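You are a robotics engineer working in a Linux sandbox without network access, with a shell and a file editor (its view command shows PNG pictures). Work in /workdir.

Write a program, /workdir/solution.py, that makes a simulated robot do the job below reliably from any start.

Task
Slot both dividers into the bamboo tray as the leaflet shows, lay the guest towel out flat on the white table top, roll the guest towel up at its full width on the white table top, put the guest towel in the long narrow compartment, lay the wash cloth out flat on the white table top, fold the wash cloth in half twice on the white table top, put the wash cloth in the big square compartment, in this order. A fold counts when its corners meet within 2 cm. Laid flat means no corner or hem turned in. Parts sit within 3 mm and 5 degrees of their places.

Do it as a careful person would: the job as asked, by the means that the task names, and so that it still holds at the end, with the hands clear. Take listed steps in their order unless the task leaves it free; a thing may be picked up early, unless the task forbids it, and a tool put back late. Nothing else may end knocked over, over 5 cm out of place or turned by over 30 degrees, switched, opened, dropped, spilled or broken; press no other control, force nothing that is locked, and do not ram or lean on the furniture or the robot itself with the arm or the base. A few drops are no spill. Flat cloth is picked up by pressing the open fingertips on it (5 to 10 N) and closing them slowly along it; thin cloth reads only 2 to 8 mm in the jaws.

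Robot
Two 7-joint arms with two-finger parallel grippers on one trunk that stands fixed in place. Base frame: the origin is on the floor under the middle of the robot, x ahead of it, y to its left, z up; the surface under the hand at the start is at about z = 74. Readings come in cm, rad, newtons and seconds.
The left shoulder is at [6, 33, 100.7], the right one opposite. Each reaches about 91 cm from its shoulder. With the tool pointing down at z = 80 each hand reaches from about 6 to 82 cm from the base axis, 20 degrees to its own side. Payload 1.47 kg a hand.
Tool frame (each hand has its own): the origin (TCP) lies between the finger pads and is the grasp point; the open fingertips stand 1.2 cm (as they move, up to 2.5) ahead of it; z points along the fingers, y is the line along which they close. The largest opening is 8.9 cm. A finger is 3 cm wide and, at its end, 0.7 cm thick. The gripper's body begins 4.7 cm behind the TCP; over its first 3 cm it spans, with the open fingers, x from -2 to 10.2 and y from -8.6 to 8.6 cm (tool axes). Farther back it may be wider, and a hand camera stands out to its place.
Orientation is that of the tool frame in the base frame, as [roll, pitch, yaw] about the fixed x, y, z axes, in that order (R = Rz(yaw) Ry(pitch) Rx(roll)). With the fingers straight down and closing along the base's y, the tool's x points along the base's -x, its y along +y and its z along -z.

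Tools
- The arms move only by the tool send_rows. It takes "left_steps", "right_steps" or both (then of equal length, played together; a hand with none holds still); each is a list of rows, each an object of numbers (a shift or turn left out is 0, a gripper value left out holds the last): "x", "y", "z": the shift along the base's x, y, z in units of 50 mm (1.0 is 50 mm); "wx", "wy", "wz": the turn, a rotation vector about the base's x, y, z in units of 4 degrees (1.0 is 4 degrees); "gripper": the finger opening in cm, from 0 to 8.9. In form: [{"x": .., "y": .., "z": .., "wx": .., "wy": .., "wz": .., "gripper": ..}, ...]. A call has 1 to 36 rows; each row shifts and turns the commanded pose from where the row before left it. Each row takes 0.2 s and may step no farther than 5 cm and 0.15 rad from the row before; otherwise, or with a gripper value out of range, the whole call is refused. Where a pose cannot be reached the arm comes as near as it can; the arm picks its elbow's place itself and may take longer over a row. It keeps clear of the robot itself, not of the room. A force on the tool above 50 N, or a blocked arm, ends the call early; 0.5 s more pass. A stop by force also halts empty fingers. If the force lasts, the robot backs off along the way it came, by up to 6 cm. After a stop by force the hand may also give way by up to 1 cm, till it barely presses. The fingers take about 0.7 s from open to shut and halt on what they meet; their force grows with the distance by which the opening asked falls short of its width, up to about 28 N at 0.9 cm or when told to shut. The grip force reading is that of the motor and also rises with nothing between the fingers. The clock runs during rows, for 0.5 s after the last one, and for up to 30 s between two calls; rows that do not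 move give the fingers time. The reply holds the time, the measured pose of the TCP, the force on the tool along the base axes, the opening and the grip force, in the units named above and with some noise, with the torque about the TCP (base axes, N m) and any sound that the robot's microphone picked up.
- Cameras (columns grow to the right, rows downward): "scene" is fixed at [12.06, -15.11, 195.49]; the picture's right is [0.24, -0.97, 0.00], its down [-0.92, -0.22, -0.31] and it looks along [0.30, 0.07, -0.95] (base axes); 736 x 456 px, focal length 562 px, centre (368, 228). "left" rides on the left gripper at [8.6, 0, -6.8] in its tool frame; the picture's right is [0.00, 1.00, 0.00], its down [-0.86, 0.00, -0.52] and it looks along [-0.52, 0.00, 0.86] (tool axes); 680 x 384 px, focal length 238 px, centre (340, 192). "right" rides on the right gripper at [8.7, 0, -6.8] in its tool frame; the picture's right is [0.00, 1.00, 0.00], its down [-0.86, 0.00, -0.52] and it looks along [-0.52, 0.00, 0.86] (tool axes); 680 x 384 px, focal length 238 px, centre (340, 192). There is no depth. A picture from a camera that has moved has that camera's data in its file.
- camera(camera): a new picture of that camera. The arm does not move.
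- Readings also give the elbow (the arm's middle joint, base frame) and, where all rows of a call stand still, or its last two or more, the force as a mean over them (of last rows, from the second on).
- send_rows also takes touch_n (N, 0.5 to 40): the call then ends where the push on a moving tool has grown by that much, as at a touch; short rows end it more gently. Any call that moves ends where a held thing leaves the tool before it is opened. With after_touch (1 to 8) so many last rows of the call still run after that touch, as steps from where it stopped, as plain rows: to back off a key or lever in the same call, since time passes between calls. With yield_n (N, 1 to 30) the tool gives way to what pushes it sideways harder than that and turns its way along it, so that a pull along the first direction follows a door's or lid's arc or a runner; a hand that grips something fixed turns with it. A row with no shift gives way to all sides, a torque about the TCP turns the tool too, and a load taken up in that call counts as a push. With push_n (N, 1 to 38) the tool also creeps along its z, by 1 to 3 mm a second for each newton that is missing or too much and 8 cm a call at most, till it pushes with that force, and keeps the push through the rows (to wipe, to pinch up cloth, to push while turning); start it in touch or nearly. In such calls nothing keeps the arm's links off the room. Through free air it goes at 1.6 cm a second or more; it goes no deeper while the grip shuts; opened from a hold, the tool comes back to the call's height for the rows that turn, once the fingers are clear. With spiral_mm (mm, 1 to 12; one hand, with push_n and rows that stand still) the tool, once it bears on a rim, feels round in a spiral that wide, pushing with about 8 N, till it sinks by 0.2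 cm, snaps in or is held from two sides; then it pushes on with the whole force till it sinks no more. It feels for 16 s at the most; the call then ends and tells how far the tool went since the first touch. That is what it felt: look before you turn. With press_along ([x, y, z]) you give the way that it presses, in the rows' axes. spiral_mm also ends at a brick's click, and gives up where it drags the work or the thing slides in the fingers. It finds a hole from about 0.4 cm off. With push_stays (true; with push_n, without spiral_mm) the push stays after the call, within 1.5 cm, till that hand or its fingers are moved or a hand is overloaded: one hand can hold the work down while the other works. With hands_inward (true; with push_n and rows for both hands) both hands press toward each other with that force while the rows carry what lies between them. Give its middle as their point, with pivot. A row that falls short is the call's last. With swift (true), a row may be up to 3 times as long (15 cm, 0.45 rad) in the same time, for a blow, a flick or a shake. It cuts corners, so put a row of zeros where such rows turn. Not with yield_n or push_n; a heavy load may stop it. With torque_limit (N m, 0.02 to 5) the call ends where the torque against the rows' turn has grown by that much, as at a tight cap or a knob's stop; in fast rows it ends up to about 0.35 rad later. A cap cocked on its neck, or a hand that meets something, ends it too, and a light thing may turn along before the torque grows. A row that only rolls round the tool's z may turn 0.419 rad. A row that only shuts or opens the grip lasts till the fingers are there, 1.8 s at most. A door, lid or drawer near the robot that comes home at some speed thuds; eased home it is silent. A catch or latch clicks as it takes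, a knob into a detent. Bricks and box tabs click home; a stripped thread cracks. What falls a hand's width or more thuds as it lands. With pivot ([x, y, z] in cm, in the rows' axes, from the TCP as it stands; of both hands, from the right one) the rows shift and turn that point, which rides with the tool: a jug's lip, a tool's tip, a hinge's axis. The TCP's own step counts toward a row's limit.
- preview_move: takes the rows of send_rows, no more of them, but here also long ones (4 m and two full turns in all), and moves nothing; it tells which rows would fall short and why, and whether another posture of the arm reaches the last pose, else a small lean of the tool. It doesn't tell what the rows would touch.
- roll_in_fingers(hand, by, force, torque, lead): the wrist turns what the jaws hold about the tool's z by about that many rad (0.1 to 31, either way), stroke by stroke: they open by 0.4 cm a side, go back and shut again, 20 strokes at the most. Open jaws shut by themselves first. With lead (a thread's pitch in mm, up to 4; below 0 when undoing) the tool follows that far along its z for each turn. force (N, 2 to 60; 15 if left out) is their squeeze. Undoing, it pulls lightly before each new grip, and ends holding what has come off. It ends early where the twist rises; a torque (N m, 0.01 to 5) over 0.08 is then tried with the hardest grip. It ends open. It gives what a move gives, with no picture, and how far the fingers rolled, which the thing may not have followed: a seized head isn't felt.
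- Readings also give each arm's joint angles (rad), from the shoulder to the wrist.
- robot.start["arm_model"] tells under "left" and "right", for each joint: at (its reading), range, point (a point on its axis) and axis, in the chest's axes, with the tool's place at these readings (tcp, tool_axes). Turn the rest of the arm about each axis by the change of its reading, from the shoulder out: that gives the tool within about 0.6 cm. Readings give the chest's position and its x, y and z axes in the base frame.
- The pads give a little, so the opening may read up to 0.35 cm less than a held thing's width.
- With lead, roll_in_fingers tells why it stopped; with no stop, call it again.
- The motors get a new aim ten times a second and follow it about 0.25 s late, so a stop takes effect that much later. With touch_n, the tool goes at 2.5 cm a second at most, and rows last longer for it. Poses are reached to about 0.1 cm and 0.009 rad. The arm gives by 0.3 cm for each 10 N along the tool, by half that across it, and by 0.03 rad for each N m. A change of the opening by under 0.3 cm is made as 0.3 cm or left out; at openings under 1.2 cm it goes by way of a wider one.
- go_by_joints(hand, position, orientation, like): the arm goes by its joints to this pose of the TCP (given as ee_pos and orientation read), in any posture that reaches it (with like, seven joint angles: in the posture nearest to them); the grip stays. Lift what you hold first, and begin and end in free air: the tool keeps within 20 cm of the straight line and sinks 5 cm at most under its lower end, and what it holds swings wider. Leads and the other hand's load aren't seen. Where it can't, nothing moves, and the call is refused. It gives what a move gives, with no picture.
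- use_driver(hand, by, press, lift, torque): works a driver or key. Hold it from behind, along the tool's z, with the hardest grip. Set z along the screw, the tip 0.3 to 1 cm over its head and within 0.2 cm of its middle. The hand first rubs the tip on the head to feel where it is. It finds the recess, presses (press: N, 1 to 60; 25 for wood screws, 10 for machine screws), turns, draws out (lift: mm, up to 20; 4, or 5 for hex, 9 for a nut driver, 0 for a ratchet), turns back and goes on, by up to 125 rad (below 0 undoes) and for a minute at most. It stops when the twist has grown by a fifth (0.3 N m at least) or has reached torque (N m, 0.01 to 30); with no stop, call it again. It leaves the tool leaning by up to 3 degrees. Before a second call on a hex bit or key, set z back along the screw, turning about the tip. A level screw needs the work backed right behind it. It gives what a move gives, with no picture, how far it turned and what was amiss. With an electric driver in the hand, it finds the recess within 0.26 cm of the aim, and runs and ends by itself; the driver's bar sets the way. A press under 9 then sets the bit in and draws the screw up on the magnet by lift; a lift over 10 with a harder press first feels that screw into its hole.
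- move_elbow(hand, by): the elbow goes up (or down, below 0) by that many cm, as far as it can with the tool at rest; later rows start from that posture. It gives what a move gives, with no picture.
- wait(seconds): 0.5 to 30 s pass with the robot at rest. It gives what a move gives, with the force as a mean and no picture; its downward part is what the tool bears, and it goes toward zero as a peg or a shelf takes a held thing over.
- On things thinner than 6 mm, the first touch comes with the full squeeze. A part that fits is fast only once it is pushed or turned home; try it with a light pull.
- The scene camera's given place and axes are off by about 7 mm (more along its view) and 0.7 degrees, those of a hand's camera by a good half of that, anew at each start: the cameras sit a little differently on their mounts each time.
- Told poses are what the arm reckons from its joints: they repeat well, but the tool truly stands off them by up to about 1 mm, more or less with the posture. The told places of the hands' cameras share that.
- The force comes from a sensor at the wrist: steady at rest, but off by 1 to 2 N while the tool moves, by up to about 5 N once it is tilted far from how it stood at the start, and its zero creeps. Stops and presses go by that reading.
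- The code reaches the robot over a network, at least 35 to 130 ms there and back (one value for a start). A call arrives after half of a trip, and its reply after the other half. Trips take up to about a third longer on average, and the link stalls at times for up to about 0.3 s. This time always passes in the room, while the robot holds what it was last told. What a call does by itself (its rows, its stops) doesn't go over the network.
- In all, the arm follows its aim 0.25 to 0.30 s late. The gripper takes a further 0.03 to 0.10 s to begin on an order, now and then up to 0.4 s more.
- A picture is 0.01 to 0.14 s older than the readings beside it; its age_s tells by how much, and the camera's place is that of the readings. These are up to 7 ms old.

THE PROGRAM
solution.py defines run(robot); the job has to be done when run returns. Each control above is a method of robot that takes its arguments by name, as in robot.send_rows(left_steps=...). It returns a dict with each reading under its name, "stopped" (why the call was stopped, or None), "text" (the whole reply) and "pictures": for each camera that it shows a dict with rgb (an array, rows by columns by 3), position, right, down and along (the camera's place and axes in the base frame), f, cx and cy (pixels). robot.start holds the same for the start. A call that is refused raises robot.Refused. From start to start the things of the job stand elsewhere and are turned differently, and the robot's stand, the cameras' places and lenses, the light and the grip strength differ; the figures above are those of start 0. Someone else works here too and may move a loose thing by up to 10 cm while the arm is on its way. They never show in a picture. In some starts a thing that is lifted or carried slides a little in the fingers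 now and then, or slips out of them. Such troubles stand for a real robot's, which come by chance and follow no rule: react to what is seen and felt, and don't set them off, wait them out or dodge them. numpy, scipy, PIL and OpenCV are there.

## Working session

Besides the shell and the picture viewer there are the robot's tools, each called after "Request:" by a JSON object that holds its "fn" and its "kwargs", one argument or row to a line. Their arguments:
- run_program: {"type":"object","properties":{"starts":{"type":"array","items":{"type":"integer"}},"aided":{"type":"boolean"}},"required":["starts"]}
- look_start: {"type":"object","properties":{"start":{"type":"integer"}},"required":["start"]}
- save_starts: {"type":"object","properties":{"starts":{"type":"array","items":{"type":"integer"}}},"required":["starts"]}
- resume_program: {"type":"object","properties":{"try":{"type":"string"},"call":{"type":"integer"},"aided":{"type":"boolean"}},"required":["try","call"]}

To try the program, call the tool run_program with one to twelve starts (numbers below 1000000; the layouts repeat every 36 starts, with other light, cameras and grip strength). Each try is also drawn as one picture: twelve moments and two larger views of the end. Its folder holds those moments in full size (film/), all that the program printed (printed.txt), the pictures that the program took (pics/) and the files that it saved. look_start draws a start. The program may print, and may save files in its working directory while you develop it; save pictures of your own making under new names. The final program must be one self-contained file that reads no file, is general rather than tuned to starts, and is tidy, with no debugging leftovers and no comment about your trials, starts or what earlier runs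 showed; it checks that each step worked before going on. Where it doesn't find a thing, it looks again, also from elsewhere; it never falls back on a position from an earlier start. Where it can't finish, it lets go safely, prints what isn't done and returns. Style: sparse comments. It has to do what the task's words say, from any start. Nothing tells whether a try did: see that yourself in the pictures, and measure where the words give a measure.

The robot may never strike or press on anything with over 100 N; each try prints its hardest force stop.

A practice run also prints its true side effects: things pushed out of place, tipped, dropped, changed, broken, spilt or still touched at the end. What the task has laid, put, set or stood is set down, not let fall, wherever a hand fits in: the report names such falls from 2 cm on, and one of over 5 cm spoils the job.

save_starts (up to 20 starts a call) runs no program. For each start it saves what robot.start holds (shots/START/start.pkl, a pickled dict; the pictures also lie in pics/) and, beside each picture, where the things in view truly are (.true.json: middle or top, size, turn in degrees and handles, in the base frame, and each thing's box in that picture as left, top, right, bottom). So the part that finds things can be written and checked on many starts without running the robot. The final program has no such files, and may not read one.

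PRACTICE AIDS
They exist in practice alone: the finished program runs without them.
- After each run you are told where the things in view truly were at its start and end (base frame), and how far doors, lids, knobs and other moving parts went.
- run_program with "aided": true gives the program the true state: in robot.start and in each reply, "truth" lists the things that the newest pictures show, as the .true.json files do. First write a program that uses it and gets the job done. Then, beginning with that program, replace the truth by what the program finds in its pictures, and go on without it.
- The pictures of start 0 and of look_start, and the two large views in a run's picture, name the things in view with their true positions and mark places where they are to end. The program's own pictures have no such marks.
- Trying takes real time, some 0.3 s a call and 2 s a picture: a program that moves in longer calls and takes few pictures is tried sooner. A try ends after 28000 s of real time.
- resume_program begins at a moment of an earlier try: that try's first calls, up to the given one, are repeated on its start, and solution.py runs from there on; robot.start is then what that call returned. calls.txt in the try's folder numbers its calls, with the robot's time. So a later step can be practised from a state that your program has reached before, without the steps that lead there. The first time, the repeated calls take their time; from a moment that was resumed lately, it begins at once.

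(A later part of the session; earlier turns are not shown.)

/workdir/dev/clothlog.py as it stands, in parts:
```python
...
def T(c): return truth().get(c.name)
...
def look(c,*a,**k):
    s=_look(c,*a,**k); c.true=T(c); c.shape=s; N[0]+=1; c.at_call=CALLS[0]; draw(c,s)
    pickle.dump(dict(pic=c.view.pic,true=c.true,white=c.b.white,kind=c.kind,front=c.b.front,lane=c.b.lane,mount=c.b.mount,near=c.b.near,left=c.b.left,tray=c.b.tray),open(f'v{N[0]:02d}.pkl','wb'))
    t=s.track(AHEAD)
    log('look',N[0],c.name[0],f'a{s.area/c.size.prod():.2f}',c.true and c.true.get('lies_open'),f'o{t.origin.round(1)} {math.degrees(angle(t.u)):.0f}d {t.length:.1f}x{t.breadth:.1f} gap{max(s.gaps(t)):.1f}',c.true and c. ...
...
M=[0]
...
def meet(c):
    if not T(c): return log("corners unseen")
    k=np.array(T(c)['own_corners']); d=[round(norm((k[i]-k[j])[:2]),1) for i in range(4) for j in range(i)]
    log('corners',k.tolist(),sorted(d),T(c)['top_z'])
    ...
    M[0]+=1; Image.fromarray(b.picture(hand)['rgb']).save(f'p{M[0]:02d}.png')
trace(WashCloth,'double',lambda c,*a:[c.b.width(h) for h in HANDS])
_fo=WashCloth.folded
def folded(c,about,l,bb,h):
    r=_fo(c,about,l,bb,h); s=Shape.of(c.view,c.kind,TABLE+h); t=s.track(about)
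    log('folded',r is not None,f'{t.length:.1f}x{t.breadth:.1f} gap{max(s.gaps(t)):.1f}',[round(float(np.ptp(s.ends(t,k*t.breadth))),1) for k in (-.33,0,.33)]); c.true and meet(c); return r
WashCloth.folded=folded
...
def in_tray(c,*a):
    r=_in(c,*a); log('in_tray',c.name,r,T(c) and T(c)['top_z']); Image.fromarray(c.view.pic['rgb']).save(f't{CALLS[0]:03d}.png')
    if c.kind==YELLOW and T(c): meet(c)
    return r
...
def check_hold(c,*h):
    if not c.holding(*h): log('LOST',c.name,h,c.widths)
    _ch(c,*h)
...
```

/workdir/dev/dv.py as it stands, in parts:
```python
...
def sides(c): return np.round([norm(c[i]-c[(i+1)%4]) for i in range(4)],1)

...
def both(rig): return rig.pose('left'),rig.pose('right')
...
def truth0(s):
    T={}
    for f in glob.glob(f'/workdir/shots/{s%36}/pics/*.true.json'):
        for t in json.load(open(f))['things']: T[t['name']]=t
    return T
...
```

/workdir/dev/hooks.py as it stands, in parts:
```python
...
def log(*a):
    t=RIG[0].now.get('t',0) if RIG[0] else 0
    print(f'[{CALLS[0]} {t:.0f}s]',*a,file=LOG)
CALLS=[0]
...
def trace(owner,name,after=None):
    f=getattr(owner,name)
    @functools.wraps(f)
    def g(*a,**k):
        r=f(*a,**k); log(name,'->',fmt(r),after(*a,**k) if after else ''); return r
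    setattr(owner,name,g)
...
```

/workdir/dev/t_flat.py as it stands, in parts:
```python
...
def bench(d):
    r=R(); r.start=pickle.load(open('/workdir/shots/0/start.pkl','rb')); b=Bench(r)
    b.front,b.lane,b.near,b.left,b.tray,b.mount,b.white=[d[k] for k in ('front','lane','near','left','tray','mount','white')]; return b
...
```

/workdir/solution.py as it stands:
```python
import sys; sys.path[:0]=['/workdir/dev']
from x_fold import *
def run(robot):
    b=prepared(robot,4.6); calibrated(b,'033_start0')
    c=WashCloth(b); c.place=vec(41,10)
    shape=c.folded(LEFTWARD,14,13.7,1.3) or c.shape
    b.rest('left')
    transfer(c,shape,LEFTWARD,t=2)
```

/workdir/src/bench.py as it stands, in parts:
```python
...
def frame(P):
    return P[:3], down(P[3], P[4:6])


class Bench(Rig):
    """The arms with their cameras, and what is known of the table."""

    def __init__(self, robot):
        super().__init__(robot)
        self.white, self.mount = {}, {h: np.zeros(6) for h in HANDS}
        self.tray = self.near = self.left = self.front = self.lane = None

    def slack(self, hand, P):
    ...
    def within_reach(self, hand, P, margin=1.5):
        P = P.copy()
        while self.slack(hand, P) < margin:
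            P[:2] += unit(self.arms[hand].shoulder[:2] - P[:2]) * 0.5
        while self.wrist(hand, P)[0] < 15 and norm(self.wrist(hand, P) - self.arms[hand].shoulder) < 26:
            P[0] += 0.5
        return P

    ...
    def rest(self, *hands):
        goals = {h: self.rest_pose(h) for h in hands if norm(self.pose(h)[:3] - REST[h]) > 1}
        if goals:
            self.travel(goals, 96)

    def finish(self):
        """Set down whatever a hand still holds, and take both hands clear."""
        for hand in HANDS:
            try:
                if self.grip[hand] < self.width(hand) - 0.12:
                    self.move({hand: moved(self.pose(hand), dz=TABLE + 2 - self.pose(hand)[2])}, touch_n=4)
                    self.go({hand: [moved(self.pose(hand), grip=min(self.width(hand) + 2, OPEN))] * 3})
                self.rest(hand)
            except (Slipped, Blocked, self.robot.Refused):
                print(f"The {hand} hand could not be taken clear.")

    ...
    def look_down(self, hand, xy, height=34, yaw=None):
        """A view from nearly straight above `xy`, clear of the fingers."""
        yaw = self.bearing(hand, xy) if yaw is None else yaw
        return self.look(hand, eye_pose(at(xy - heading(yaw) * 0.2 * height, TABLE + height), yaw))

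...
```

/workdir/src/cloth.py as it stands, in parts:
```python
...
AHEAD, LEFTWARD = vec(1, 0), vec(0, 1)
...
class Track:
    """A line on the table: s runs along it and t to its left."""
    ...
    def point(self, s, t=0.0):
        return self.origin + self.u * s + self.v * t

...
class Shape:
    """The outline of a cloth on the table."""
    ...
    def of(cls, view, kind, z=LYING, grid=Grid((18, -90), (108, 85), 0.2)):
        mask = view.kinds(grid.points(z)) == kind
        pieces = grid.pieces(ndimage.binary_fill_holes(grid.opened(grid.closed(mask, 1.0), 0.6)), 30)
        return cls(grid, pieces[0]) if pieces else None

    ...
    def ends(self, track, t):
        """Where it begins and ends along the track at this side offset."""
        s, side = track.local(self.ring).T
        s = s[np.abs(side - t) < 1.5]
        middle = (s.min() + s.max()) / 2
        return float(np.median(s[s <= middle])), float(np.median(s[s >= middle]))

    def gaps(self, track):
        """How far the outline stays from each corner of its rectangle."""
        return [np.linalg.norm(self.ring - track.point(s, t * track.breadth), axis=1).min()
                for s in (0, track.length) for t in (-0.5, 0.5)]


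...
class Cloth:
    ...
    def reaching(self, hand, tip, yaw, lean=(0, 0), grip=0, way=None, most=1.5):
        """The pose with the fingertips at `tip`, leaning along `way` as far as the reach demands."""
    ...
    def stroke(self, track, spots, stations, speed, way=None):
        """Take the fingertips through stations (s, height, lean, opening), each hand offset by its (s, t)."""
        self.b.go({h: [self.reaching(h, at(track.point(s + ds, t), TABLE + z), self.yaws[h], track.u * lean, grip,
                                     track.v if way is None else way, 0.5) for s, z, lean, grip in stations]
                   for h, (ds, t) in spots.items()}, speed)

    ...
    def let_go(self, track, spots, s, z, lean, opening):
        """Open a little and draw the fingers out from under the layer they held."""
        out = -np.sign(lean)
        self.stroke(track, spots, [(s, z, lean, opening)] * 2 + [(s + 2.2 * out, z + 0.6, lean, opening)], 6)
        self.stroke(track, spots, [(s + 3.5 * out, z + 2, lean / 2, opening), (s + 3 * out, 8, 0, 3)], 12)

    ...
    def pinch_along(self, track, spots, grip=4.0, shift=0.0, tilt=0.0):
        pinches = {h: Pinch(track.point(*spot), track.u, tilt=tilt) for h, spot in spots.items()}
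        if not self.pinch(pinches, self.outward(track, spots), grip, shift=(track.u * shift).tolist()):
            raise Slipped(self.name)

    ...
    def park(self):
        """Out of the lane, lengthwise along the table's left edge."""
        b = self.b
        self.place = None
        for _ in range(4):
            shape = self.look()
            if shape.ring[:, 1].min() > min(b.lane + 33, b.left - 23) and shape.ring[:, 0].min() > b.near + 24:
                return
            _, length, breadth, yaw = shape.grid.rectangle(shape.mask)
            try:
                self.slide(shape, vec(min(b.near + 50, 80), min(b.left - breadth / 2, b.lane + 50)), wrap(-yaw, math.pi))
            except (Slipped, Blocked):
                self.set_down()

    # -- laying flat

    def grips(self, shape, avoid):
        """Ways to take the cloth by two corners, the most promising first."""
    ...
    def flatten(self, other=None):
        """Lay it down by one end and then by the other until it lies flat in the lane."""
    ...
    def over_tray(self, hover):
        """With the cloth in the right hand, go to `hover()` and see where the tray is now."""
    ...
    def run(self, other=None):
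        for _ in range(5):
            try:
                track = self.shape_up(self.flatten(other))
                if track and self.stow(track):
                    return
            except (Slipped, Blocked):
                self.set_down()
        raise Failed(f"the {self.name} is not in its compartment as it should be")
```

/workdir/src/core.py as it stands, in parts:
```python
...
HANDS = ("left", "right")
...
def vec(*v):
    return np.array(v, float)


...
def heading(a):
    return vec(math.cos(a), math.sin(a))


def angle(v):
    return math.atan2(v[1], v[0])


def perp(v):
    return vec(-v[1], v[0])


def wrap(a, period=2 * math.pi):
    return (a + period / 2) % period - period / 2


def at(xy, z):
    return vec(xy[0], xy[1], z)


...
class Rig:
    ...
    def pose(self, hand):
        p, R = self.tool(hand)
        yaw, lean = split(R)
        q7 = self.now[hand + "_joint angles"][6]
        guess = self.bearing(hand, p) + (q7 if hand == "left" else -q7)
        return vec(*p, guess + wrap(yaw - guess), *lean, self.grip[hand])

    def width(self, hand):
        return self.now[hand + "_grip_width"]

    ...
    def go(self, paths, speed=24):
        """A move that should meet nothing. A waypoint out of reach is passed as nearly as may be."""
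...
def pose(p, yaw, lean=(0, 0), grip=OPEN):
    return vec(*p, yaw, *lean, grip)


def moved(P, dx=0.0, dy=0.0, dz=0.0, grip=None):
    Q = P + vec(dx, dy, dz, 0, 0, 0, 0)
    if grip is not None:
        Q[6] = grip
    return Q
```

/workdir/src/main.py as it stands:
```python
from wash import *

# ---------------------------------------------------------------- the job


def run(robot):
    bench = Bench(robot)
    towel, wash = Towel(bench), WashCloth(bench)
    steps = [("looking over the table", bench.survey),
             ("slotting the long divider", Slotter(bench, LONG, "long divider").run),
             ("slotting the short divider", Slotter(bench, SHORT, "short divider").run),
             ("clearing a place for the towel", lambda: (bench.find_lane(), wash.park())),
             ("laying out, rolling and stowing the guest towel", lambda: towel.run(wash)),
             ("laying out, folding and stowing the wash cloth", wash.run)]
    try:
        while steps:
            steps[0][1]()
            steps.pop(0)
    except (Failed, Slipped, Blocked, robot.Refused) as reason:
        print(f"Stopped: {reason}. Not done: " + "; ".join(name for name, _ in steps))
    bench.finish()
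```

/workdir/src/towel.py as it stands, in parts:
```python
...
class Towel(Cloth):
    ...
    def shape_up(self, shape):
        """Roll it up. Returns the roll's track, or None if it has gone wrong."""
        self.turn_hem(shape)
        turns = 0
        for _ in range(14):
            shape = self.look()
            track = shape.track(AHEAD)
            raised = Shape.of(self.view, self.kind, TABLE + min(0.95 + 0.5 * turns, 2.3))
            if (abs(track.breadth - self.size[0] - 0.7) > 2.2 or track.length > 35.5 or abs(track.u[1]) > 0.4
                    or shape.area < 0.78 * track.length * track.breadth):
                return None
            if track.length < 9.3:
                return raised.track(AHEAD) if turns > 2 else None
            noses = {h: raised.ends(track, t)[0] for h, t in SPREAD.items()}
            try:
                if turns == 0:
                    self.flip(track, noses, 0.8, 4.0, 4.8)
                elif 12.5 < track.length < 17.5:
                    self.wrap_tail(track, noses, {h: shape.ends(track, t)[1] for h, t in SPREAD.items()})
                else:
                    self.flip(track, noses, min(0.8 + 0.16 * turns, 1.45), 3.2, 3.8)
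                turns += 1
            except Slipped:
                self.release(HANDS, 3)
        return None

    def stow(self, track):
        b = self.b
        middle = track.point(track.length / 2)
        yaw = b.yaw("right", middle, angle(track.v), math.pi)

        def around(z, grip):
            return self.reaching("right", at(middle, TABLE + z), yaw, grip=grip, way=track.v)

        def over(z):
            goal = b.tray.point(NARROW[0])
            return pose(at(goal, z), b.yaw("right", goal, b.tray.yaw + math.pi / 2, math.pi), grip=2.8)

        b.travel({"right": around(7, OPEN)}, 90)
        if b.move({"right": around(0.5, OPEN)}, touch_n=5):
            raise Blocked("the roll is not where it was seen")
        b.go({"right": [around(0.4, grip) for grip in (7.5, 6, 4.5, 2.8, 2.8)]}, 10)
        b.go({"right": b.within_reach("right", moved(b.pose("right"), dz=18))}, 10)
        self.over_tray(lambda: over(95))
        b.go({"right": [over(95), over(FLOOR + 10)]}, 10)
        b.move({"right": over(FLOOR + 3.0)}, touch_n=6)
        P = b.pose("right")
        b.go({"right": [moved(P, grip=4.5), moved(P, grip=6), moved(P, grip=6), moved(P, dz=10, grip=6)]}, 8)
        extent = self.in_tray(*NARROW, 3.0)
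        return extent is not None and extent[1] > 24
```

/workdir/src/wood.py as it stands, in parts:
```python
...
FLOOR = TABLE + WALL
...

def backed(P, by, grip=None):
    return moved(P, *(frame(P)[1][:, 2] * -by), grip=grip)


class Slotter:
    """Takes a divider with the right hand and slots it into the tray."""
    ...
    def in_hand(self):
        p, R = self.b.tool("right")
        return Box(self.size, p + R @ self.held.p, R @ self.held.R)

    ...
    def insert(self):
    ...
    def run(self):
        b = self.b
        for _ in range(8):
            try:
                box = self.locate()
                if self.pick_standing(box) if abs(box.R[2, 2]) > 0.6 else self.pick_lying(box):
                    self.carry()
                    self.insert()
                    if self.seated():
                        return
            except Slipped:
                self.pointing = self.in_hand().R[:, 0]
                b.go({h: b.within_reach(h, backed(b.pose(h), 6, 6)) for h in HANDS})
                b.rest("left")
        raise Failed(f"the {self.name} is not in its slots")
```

View /workdir/dev/a.png

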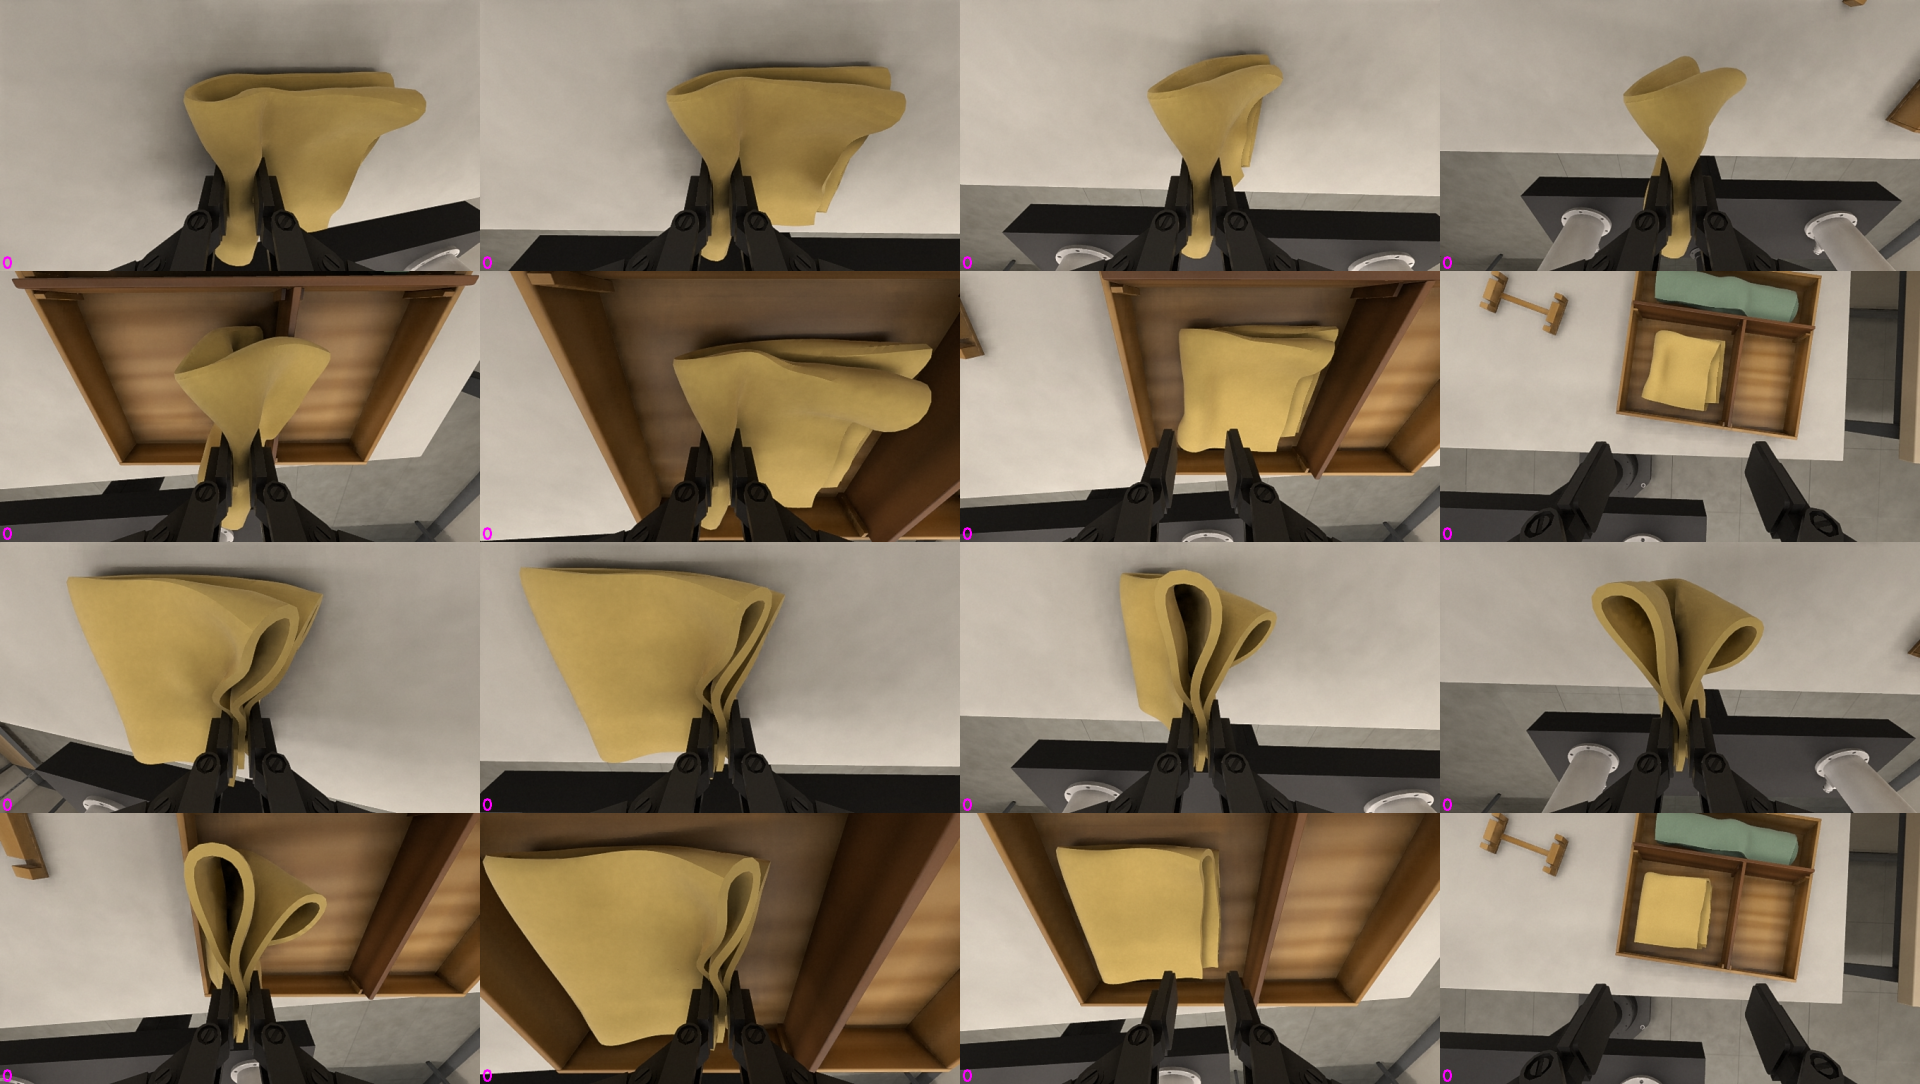

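```bash
cd /workdir; cat > src/wash.py <<'EOF'
from towel import *

# ---------------------------------------------------------------- the wash cloth

SQUARE = vec(5.05, -6.5, 0), vec(19.5, 20.0)


class WashCloth(Cloth):
    def __init__(self, bench):
        super().__init__(bench, YELLOW, vec(27.6, 27.6), "wash cloth")

    def scoop(self, shape, track, sides, bite, tilt):
        """One finger holds the cloth `bite` from its edge while the other sweeps the edge up against it."""
        grip = bite + 1.5
        spots = {h: (shape.ends(track, t)[0] + bite - grip / 2, t) for h, t in sides.items()}
        self.pinch_along(track, spots, grip, grip / 2, tilt)
        return np.mean([s for s, _ in spots.values()]) + grip / 2

    def fold(self, shape, track, sides, layers):
        """Carry the edge at the track's start over to the opposite edge."""
        bite, z = 3.5, 1.0 + 0.5 * layers
        begin = self.scoop(shape, track, sides, bite, 0.06 + 0.04 * layers)
        spots = {h: (shape.ends(track, t)[1] - bite + 0.1 + 0.4 * layers, t) for h, t in sides.items()}
        way = np.mean([s for s, _ in spots.values()]) - begin
        arc = [(way * (f - 1), height, -lean, 0) for f, height, lean in
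               ((0.04, 2.5, 0), (0.2, 6, 0.06), (0.45, 8.5, 0.24), (0.7, 7.5, 0.48), (0.9, 4.5, 0.6), (1, z, 0.6))]
        for stations in (arc[:1], arc[1:3], arc[3:]):
            self.stroke(track, spots, stations, 8)
            self.check_hold(*sides)
        self.let_go(track, spots, 0, z, -0.6, z)
        self.place = track.point(0.75 * track.length)

    def folded(self, about, length, breadth, height):
        """Its outline, if no layer stands out so far that the corners would not meet."""
        self.look()
        shape = Shape.of(self.view, self.kind, TABLE + height)
        track = shape.track(about)
        if abs(track.length - length) < 1.0 and abs(track.breadth - breadth) < 1.2 and max(shape.gaps(track)) < 1.8:
            return shape
        return None

    def shape_up(self, shape):
        """Fold it twice. Returns its outline, or None if it has gone wrong."""
        self.fold(shape, shape.track(-AHEAD), {"left": -10.5, "right": 10.5}, 1)
        shape = self.folded(AHEAD, 13.7, 27.6, 0.7)
        if shape:
            self.fold(shape, shape.track(-LEFTWARD), {"left": -1.5}, 2)
            shape = self.folded(LEFTWARD, 14.0, 13.9, 1.3)
        return shape

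    def stow(self, shape):
        """Take it by its loose edges, and let the fold touch down first and trail."""
        b, track, side = self.b, shape.track(LEFTWARD), 2.0

        def over(s, z, grip=0.0):
            u = heading(angle(track.u) + wrap(b.tray.yaw - angle(track.u), math.pi / 2))
            tip = at(Track(b.tray.point(SQUARE[0])[:2], u).point(s, side), FLOOR + z)
            return self.reaching("right", tip, self.yaws["right"] + wrap(angle(u) - angle(track.u)), grip=grip, way=perp(u))

        b.rest("left")
        s = self.scoop(shape, track, {"right": side}, 4.5, 0.2)
        self.stroke(track, {"right": (s, side)}, [(0, 3, 0, 0), (4, 9, 0, 0), (4, 18, 0, 0)], 8)
        self.check_hold("right")
        self.over_tray(lambda: over(8, 18))
        b.go({"right": [over(8, 18), over(8, 13), over(6, 10.5), over(1, 6.5), over(-2, 3.5), over(-3.5, 1.6)]}, 8)
        b.go({"right": [over(-3.5, 1.6, 2.5), over(-3.5, 1.6, 2.5), over(-4, 4, 3.5), over(-4, 9, 3.5)]}, 6)
        extent = self.in_tray(*SQUARE, 2.0)
        return extent is not None and np.abs(extent - 14).max() < 1.8
EOF
python3 - <<'EOF'
p='/workdir/src/towel.py'; s=open(p).read()
s=s.replace('''"""Roll it up. Returns the roll's track, or None if it has gone wrong."""''','''"""Roll it up. Returns its outline, or None if it has gone wrong."""''')
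s=s.replace("return raised.track(AHEAD) if turns > 2 else None","return raised if turns > 2 else None")
s=s.replace('''    def stow(self, track):
        b = self.b
''','''    def stow(self, shape):
        b, track = self.b, shape.track(AHEAD)
''')
open(p,'w').write(s)
p='/workdir/src/cloth.py'; s=open(p).read()
s=s.replace('''                track = self.shape_up(self.flatten(other))
                if track and self.stow(track):''','''                shape = self.shape_up(self.flatten(other))
                if shape and self.stow(shape):''')
open(p,'w').write(s)
p='/workdir/dev/clothlog.py'; s=open(p).read()
s=s.replace("trace(WashCloth,'double',lambda c,*a:[c.b.width(h) for h in HANDS])","trace(WashCloth,'fold',lambda c,*a:c.widths)")
s=s.replace("c.true and meet(c); return r","c.true and meet(c); close(c,s); return r")
s=s.replace("_fo=WashCloth.folded","""CLOSE=[True]
def close(c,s):
    if not CLOSE[0]: return
    b=c.b; v=b.look_down('left',s.middle+vec(-4,0),26,0.0); M[0]+=1
    pickle.dump(dict(pic=v.pic,true=T(c),white=b.white['left']),open(f'c{M[0]:02d}.pkl','wb')); Image.fromarray(v.pic['rgb']).save(f'c{M[0]:02d}.png')
_fo=WashCloth.folded""")
s=s.replace("Image.fromarray(c.view.pic['rgb']).save(f't{CALLS[0]:03d}.png')","Image.fromarray(c.view.pic['rgb']).save(f't{CALLS[0]:03d}.png'); pickle.dump(dict(pic=c.view.pic,true=T(c),white=c.b.white['right'],tray=c.b.tray),open(f't{CALLS[0]:03d}.pkl','wb'))")
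open(p,'w').write(s)
EOF
cat > dev/build.py <<'EOF'
import re,sys
out=[]
for n in ('core','sight','bench','wood','cloth','towel','wash','main'):
    s=open(f'/workdir/src/{n}.py').read()
    s=re.sub(r'^from \w+ import \*\n+','',s,flags=re.M)
    out.append(s.strip('\n'))
head='"""Slots the dividers into the bamboo tray, rolls the guest towel, folds the wash cloth and stows both."""\n'
open(sys.argv[1] if len(sys.argv)>1 else '/workdir/solution.py','w').write(head+'\n\n\n'.join(out)+'\n')
EOF
cat dev/drv_flat.py; cat runs/033_start0/solution.py; sed -n '/^def truth0/,/^$/p' dev/dv.py
python3 - <<'EOF'
import sys; sys.path.insert(0,'/workdir/dev')
from dv import *
for s in range(36):
    t=truth0(s); tb=t['white table top']['top']
    g=lambda n,k: np.round(t[n][k][:2]).astype(int).tolist() if n in t else None
    print(s,'near',round(tb[0]-35.2),'left',round(tb[1]+70.3),'tray',g('bamboo tray','centre'),round(t['bamboo tray']['yaw']),'sq',g('big square compartment','top'),'nar',g('long narrow compartment','top'),'rack',g('divider rack','centre'),'tw',g('guest towel','centre'),'w',g('wash cloth','centre'))
EOF
```

```text
import sys; sys.path[:0]=['/workdir/dev']
from clothlog import *
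def run(robot):
    b=prepared(robot)
    try:
        b.find_lane()
        towel,wash=Cloth(b,GREEN,vec(27,40),'guest towel'),Cloth(b,YELLOW,vec(26,26),'wash cloth')
        wash.slide(vec(min(b.near+50,84),b.left-15))
        towel.flatten(); print('OK')
    except (Failed,Slipped) as e: print('FAILED',e); log('FAILED',e)
import sys; sys.path[:0]=['/workdir/dev']
from clothlog import *
def run(robot):
    b=prepared(robot,4.6)
    try:
        b.calibrate(); log(list(b.mount['right']),b.white)
        towel=Towel(b); towel.place=vec(48,20)
        shape=towel.flatten(); log('FLAT'); print('OK')
    except (Failed,Slipped) as e: print('FAILED',e); log('FAILED',e)
def truth0(s):
    T={}
    for f in glob.glob(f'/workdir/shots/{s%36}/pics/*.true.json'):
        for t in json.load(open(f))['things']: T[t['name']]=t
    return T
def grid(ims,cols,w=None,f='/workdir/dev/a.png'):
    w=w or max(i.shape[1] for i in ims)
    ims=[cv2.resize(i,(w,int(i.shape[0]*w/i.shape[1])),interpolation=cv2.INTER_AREA if w<i.shape[1] else cv2.INTER_CUBIC) for i in ims]
    h=max(i.shape[0] for i in ims); out=[]
    for i in ims:
        o=np.zeros((h,w,3),np.uint8); o[:i.shape[0]]=i if i.ndim==3 else i[...,None]; out.append(o)
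    while len(out)%cols: out.append(np.zeros((h,w,3),np.uint8))
    Image.fromarray(np.vstack([np.hstack(out[i:i+cols]) for i in range(0,len(out),cols)])).save(f)
0 near 29 left 65 tray [51, -47] 173 sq [47, -40] nar [61, -48] rack [60, -7] tw [43, 31] w [70, 22]
1 near 39 left 55 tray [58, -49] -2 sq [63, -55] nar [48, -48] rack [70, -11] tw [52, 17] w [85, 15]
2 near 29 left 55 tray [52, -59] -5 sq [56, -66] nar [42, -58] rack [58, -15] tw [41, 18] w [74, 17]
3 near 34 left 65 tray [53, -47] 176 sq [48, -40] nar [63, -48] rack [76, -8] tw [47, 30] w [80, 25]
4 near 34 left 55 tray [55, -59] -75 sq [50, -66] nar [52, -49] rack [65, -12] tw [49, 22] w [76, 11]
5 near 24 left 60 tray [44, -43] 87 sq [51, -39] nar [44, -53] rack [59, -9] tw [37, 28] w [65, 16]
6 near 34 left 60 tray [54, -48] -177 sq [49, -42] nar [64, -48] rack [68, -11] tw [48, 26] w [76, 24]
7 near 34 left 55 tray [54, -57] 7 sq [60, -63] nar [44, -59] rack None tw [48, 20] w [75, 13]
8 near 29 left 65 tray [48, -43] 4 sq [54, -49] nar [38, -43] rack [57, -4] tw [43, 34] w [71, 24]
9 near 39 left 60 tray [59, -56] -92 sq [52, -61] nar [59, -46] rack [72, -20] tw [51, 26] w [79, 20]
10 near 29 left 65 tray [54, -50] -93 sq [47, -54] nar [54, -40] rack [65, -13] tw [43, 34] w [72, 21]
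11 near 39 left 65 tray [61, -52] 94 sq [67, -47] nar [62, -63] rack [68, -12] tw [52, 28] w [83, 23]
12 near 29 left 65 tray [50, -47] 5 sq [56, -53] nar [40, -48] rack [60, -11] tw [44, 33] w [72, 25]
13 near 24 left 55 tray [45, -60] 160 sq [42, -52] nar [54, -63] rack [53, -19] tw [37, 25] w [65, 17]
14 near 24 left 60 tray [46, -47] -172 sq [40, -41] nar [56, -45] rack [65, -13] tw [37, 26] w [69, 22]
15 near 29 left 75 tray [50, -35] -9 sq [54, -42] nar [40, -33] rack [73, -1] tw [42, 46] w [74, 37]
16 near 24 left 55 tray [42, -54] 0 sq [47, -61] nar [32, -54] rack [52, -17] tw [38, 23] w [69, 13]
17 near 24 left 70 tray [46, -38] -6 sq [50, -45] nar [36, -37] rack [60, -4] tw [37, 35] w [64, 31]
18 near 39 left 65 tray [61, -45] -6 sq [65, -52] nar [51, -44] rack [71, -10] tw [52, 32] w [83, 24]
19 near 24 left 55 tray [46, -53] -4 sq [50, -60] nar [36, -52] rack None tw [36, 21] w [65, 13]
20 near 24 left 60 tray [46, -47] -90 sq [40, -52] nar [46, -37] rack [58, -9] tw [38, 25] w [66, 25]
21 near 24 left 60 tray [47, -48] 91 sq [53, -43] nar [47, -58] rack [57, -9] tw [38, 22] w [66, 18]
22 near 29 left 55 tray [51, -51] 3 sq [57, -57] nar [41, -51] rack [64, -20] tw [43, 24] w [72, 16]
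23 near 29 left 70 tray [53, -50] -82 sq [47, -56] nar [51, -40] rack [59, -5] tw [46, 36] w [72, 27]
24 near 24 left 65 tray [46, -50] -103 sq [39, -54] nar [48, -40] rack [64, -7] tw [38, 31] w [63, 29]
25 near 29 left 60 tray [52, -50] 7 sq [58, -56] nar [42, -51] rack [64, -16] tw [43, 27] w [72, 19]
26 near 34 left 70 tray [59, -42] -6 sq [63, -49] nar [49, -41] rack [70, -1] tw [48, 35] w [75, 29]
27 near 29 left 65 tray [51, -39] -87 sq [45, -44] nar [51, -29] rack [66, -5] tw [42, 36] w [74, 25]
28 near 34 left 50 tray [59, -64] -89 sq [53, -70] nar [59, -54] rack None tw [47, 16] w [76, 14]
29 near 34 left 55 tray [53, -55] -10 sq [57, -62] nar [43, -53] rack [63, -16] tw [47, 20] w [75, 20]
30 near 29 left 65 tray [49, -39] -3 sq [53, -46] nar None rack [59, -1] tw [43, 33] w [75, 27]
31 near 34 left 60 tray [58, -51] 0 sq [62, -58] nar [48, -51] rack [69, -14] tw [47, 23] w [72, 22]
32 near 29 left 65 tray [52, -43] -173 sq [46, -37] nar [62, -41] rack [66, -7] tw [41, 36] w [70, 28]
33 near 24 left 65 tray [43, -20] -177 sq [37, -14] nar [53, -19] rack [65, -12] tw [37, 34] w [64, 20]
34 near 29 left 60 tray [51, -55] -178 sq [46, -49] nar [61, -55] rack [72, -13] tw [42, 21] w [71, 17]
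35 near 29 left 65 tray [52, -43] -4 sq [57, -49] nar [42, -42] rack [59, -5] tw [41, 36] w [70, 28]
```

```bash
cd /workdir; cat dev/drv_wood.py; python3 - <<'EOF'
p='/workdir/src/wood.py'; s=open(p).read()
s=s.replace('''            except Slipped:
                self.pointing = self.in_hand().R[:, 0]
                b.go({h: b.within_reach(h, backed(b.pose(h), 6, 6)) for h in HANDS})
                b.rest("left")
''','''            except (Slipped, Blocked):
                if self.held:
                    self.pointing = self.in_hand().R[:, 0]
                b.finish()
            self.held = None
''')
open(p,'w').write(s)
p='/workdir/src/bench.py'; s=open(p).read()
s=s.replace('''                    self.go({hand: [moved(self.pose(hand), grip=min(self.width(hand) + 2, OPEN))] * 3})
                self.rest(hand)
''','''                P = moved(self.pose(hand), grip=min(self.width(hand) + 2.5, OPEN))
                if P[2] < 96:
                    self.go({hand: [P, P, P, self.within_reach(hand, backed(P, 6), 0.3)]}, 12)
                self.rest(hand)
''')
s=s.replace('''class Bench(Rig):''','''def backed(P, by, grip=None):
    return moved(P, *(frame(P)[1][:, 2] * -by), grip=grip)


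class Bench(Rig):''')
open(p,'w').write(s)
p='/workdir/src/wood.py'; s=open(p).read()
s=s.replace('''def backed(P, by, grip=None):
    return moved(P, *(frame(P)[1][:, 2] * -by), grip=grip)


''','')
open(p,'w').write(s)
EOF
cat > dev/drv_full.py <<'EOF'
import sys; sys.path[:0]=['/workdir/dev']
from clothlog import *
import main
for n in ('locate','pick_standing','pick_lying','slot','seated','drag','run'): trace(Slotter,n)
for n in ('survey','finish'): trace(Bench,n)
def run(robot):
    main.run(robot); log('END')
EOF
cp dev/drv_full.py solution.py; python3 dev/build.py /tmp/s.py && python3 -m pyflakes /tmp/s.py; wc /tmp/s.py
```

```text
import sys; sys.path[:0]=['/workdir/dev']
from hooks import *
from wood import *
import wood,bench
def tr(n):
    t=truth().get(n); return (t['centre'],t['yaw'],t['tilt']) if t else None
def inhand(s,*a):
    b=s.in_hand(); return f"held {s.held.p} w {s.b.width('right')} est {fmt(b)} true {tr(s.name)}"
for n in ('locate',): trace(Slotter,n,lambda s:tr(s.name))
trace(Slotter,'take_hold',inhand); trace(Slotter,'aim',inhand); trace(Slotter,'square_up',lambda s:s.held.p); trace(Slotter,'slot',lambda s,i:i); trace(Slotter,'seated',lambda s:(tr(s.name),fmt(seat(s.b.tray,s.size))))
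for n in ('pick_lying','turn_up','drag'): trace(Slotter,n,lambda s,*a:(tr(s.name),s.b.width('right')))
trace(Bench,'unwind',lambda b,h,P:np.round(b.now[h+'_joint angles'],1))
import os
START=int(os.getcwd().split('start')[-1]); _c=Slotter.carry; done=[]
def carry(s):
    k=(START//36)%4
    if k and not done and (s.size is LONG)==(k<3):
        done.append(1); b=s.b; P=b.pose('right'); Q=s.over_seat(89)
        t=(0,.55,1,.8)[k]; b.go({'right':[pose(vec(min(P[0],b.near+22),P[1],89),P[3],grip=0),pose(vec(min(P[0],b.near+22),P[1],89)*(1-t)+t*Q[:3],P[3]*(1-t)+t*Q[3],(.1,.1),0)]}); b.send({'right':[{'gripper':3.}]*3}); raise Slipped('test')
    _c(s)
Slotter.carry=carry
_m=Rig.move
def mv(self,p,speed=22,**o):
    r=_m(self,p,speed,**o)
    if 0: log('step',self.pose('right')[:3],self.force('right'))
    return r
Rig.move=mv
trace(Bench,'calibrate',lambda b:(fmt(b.tray),tr('bamboo tray')))
def run(robot):
    b=Bench(robot)
    try:
        b.survey()
        for size,name in ((LONG,'long divider'),(SHORT,'short divider')): Slotter(b,size,name).run()
        print('OK')
    except Failed as e: print('FAILED',e); log('FAILED',e)
 1806  9910 81342 /tmp/s.py
python3.13: No module named pyflakes
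```

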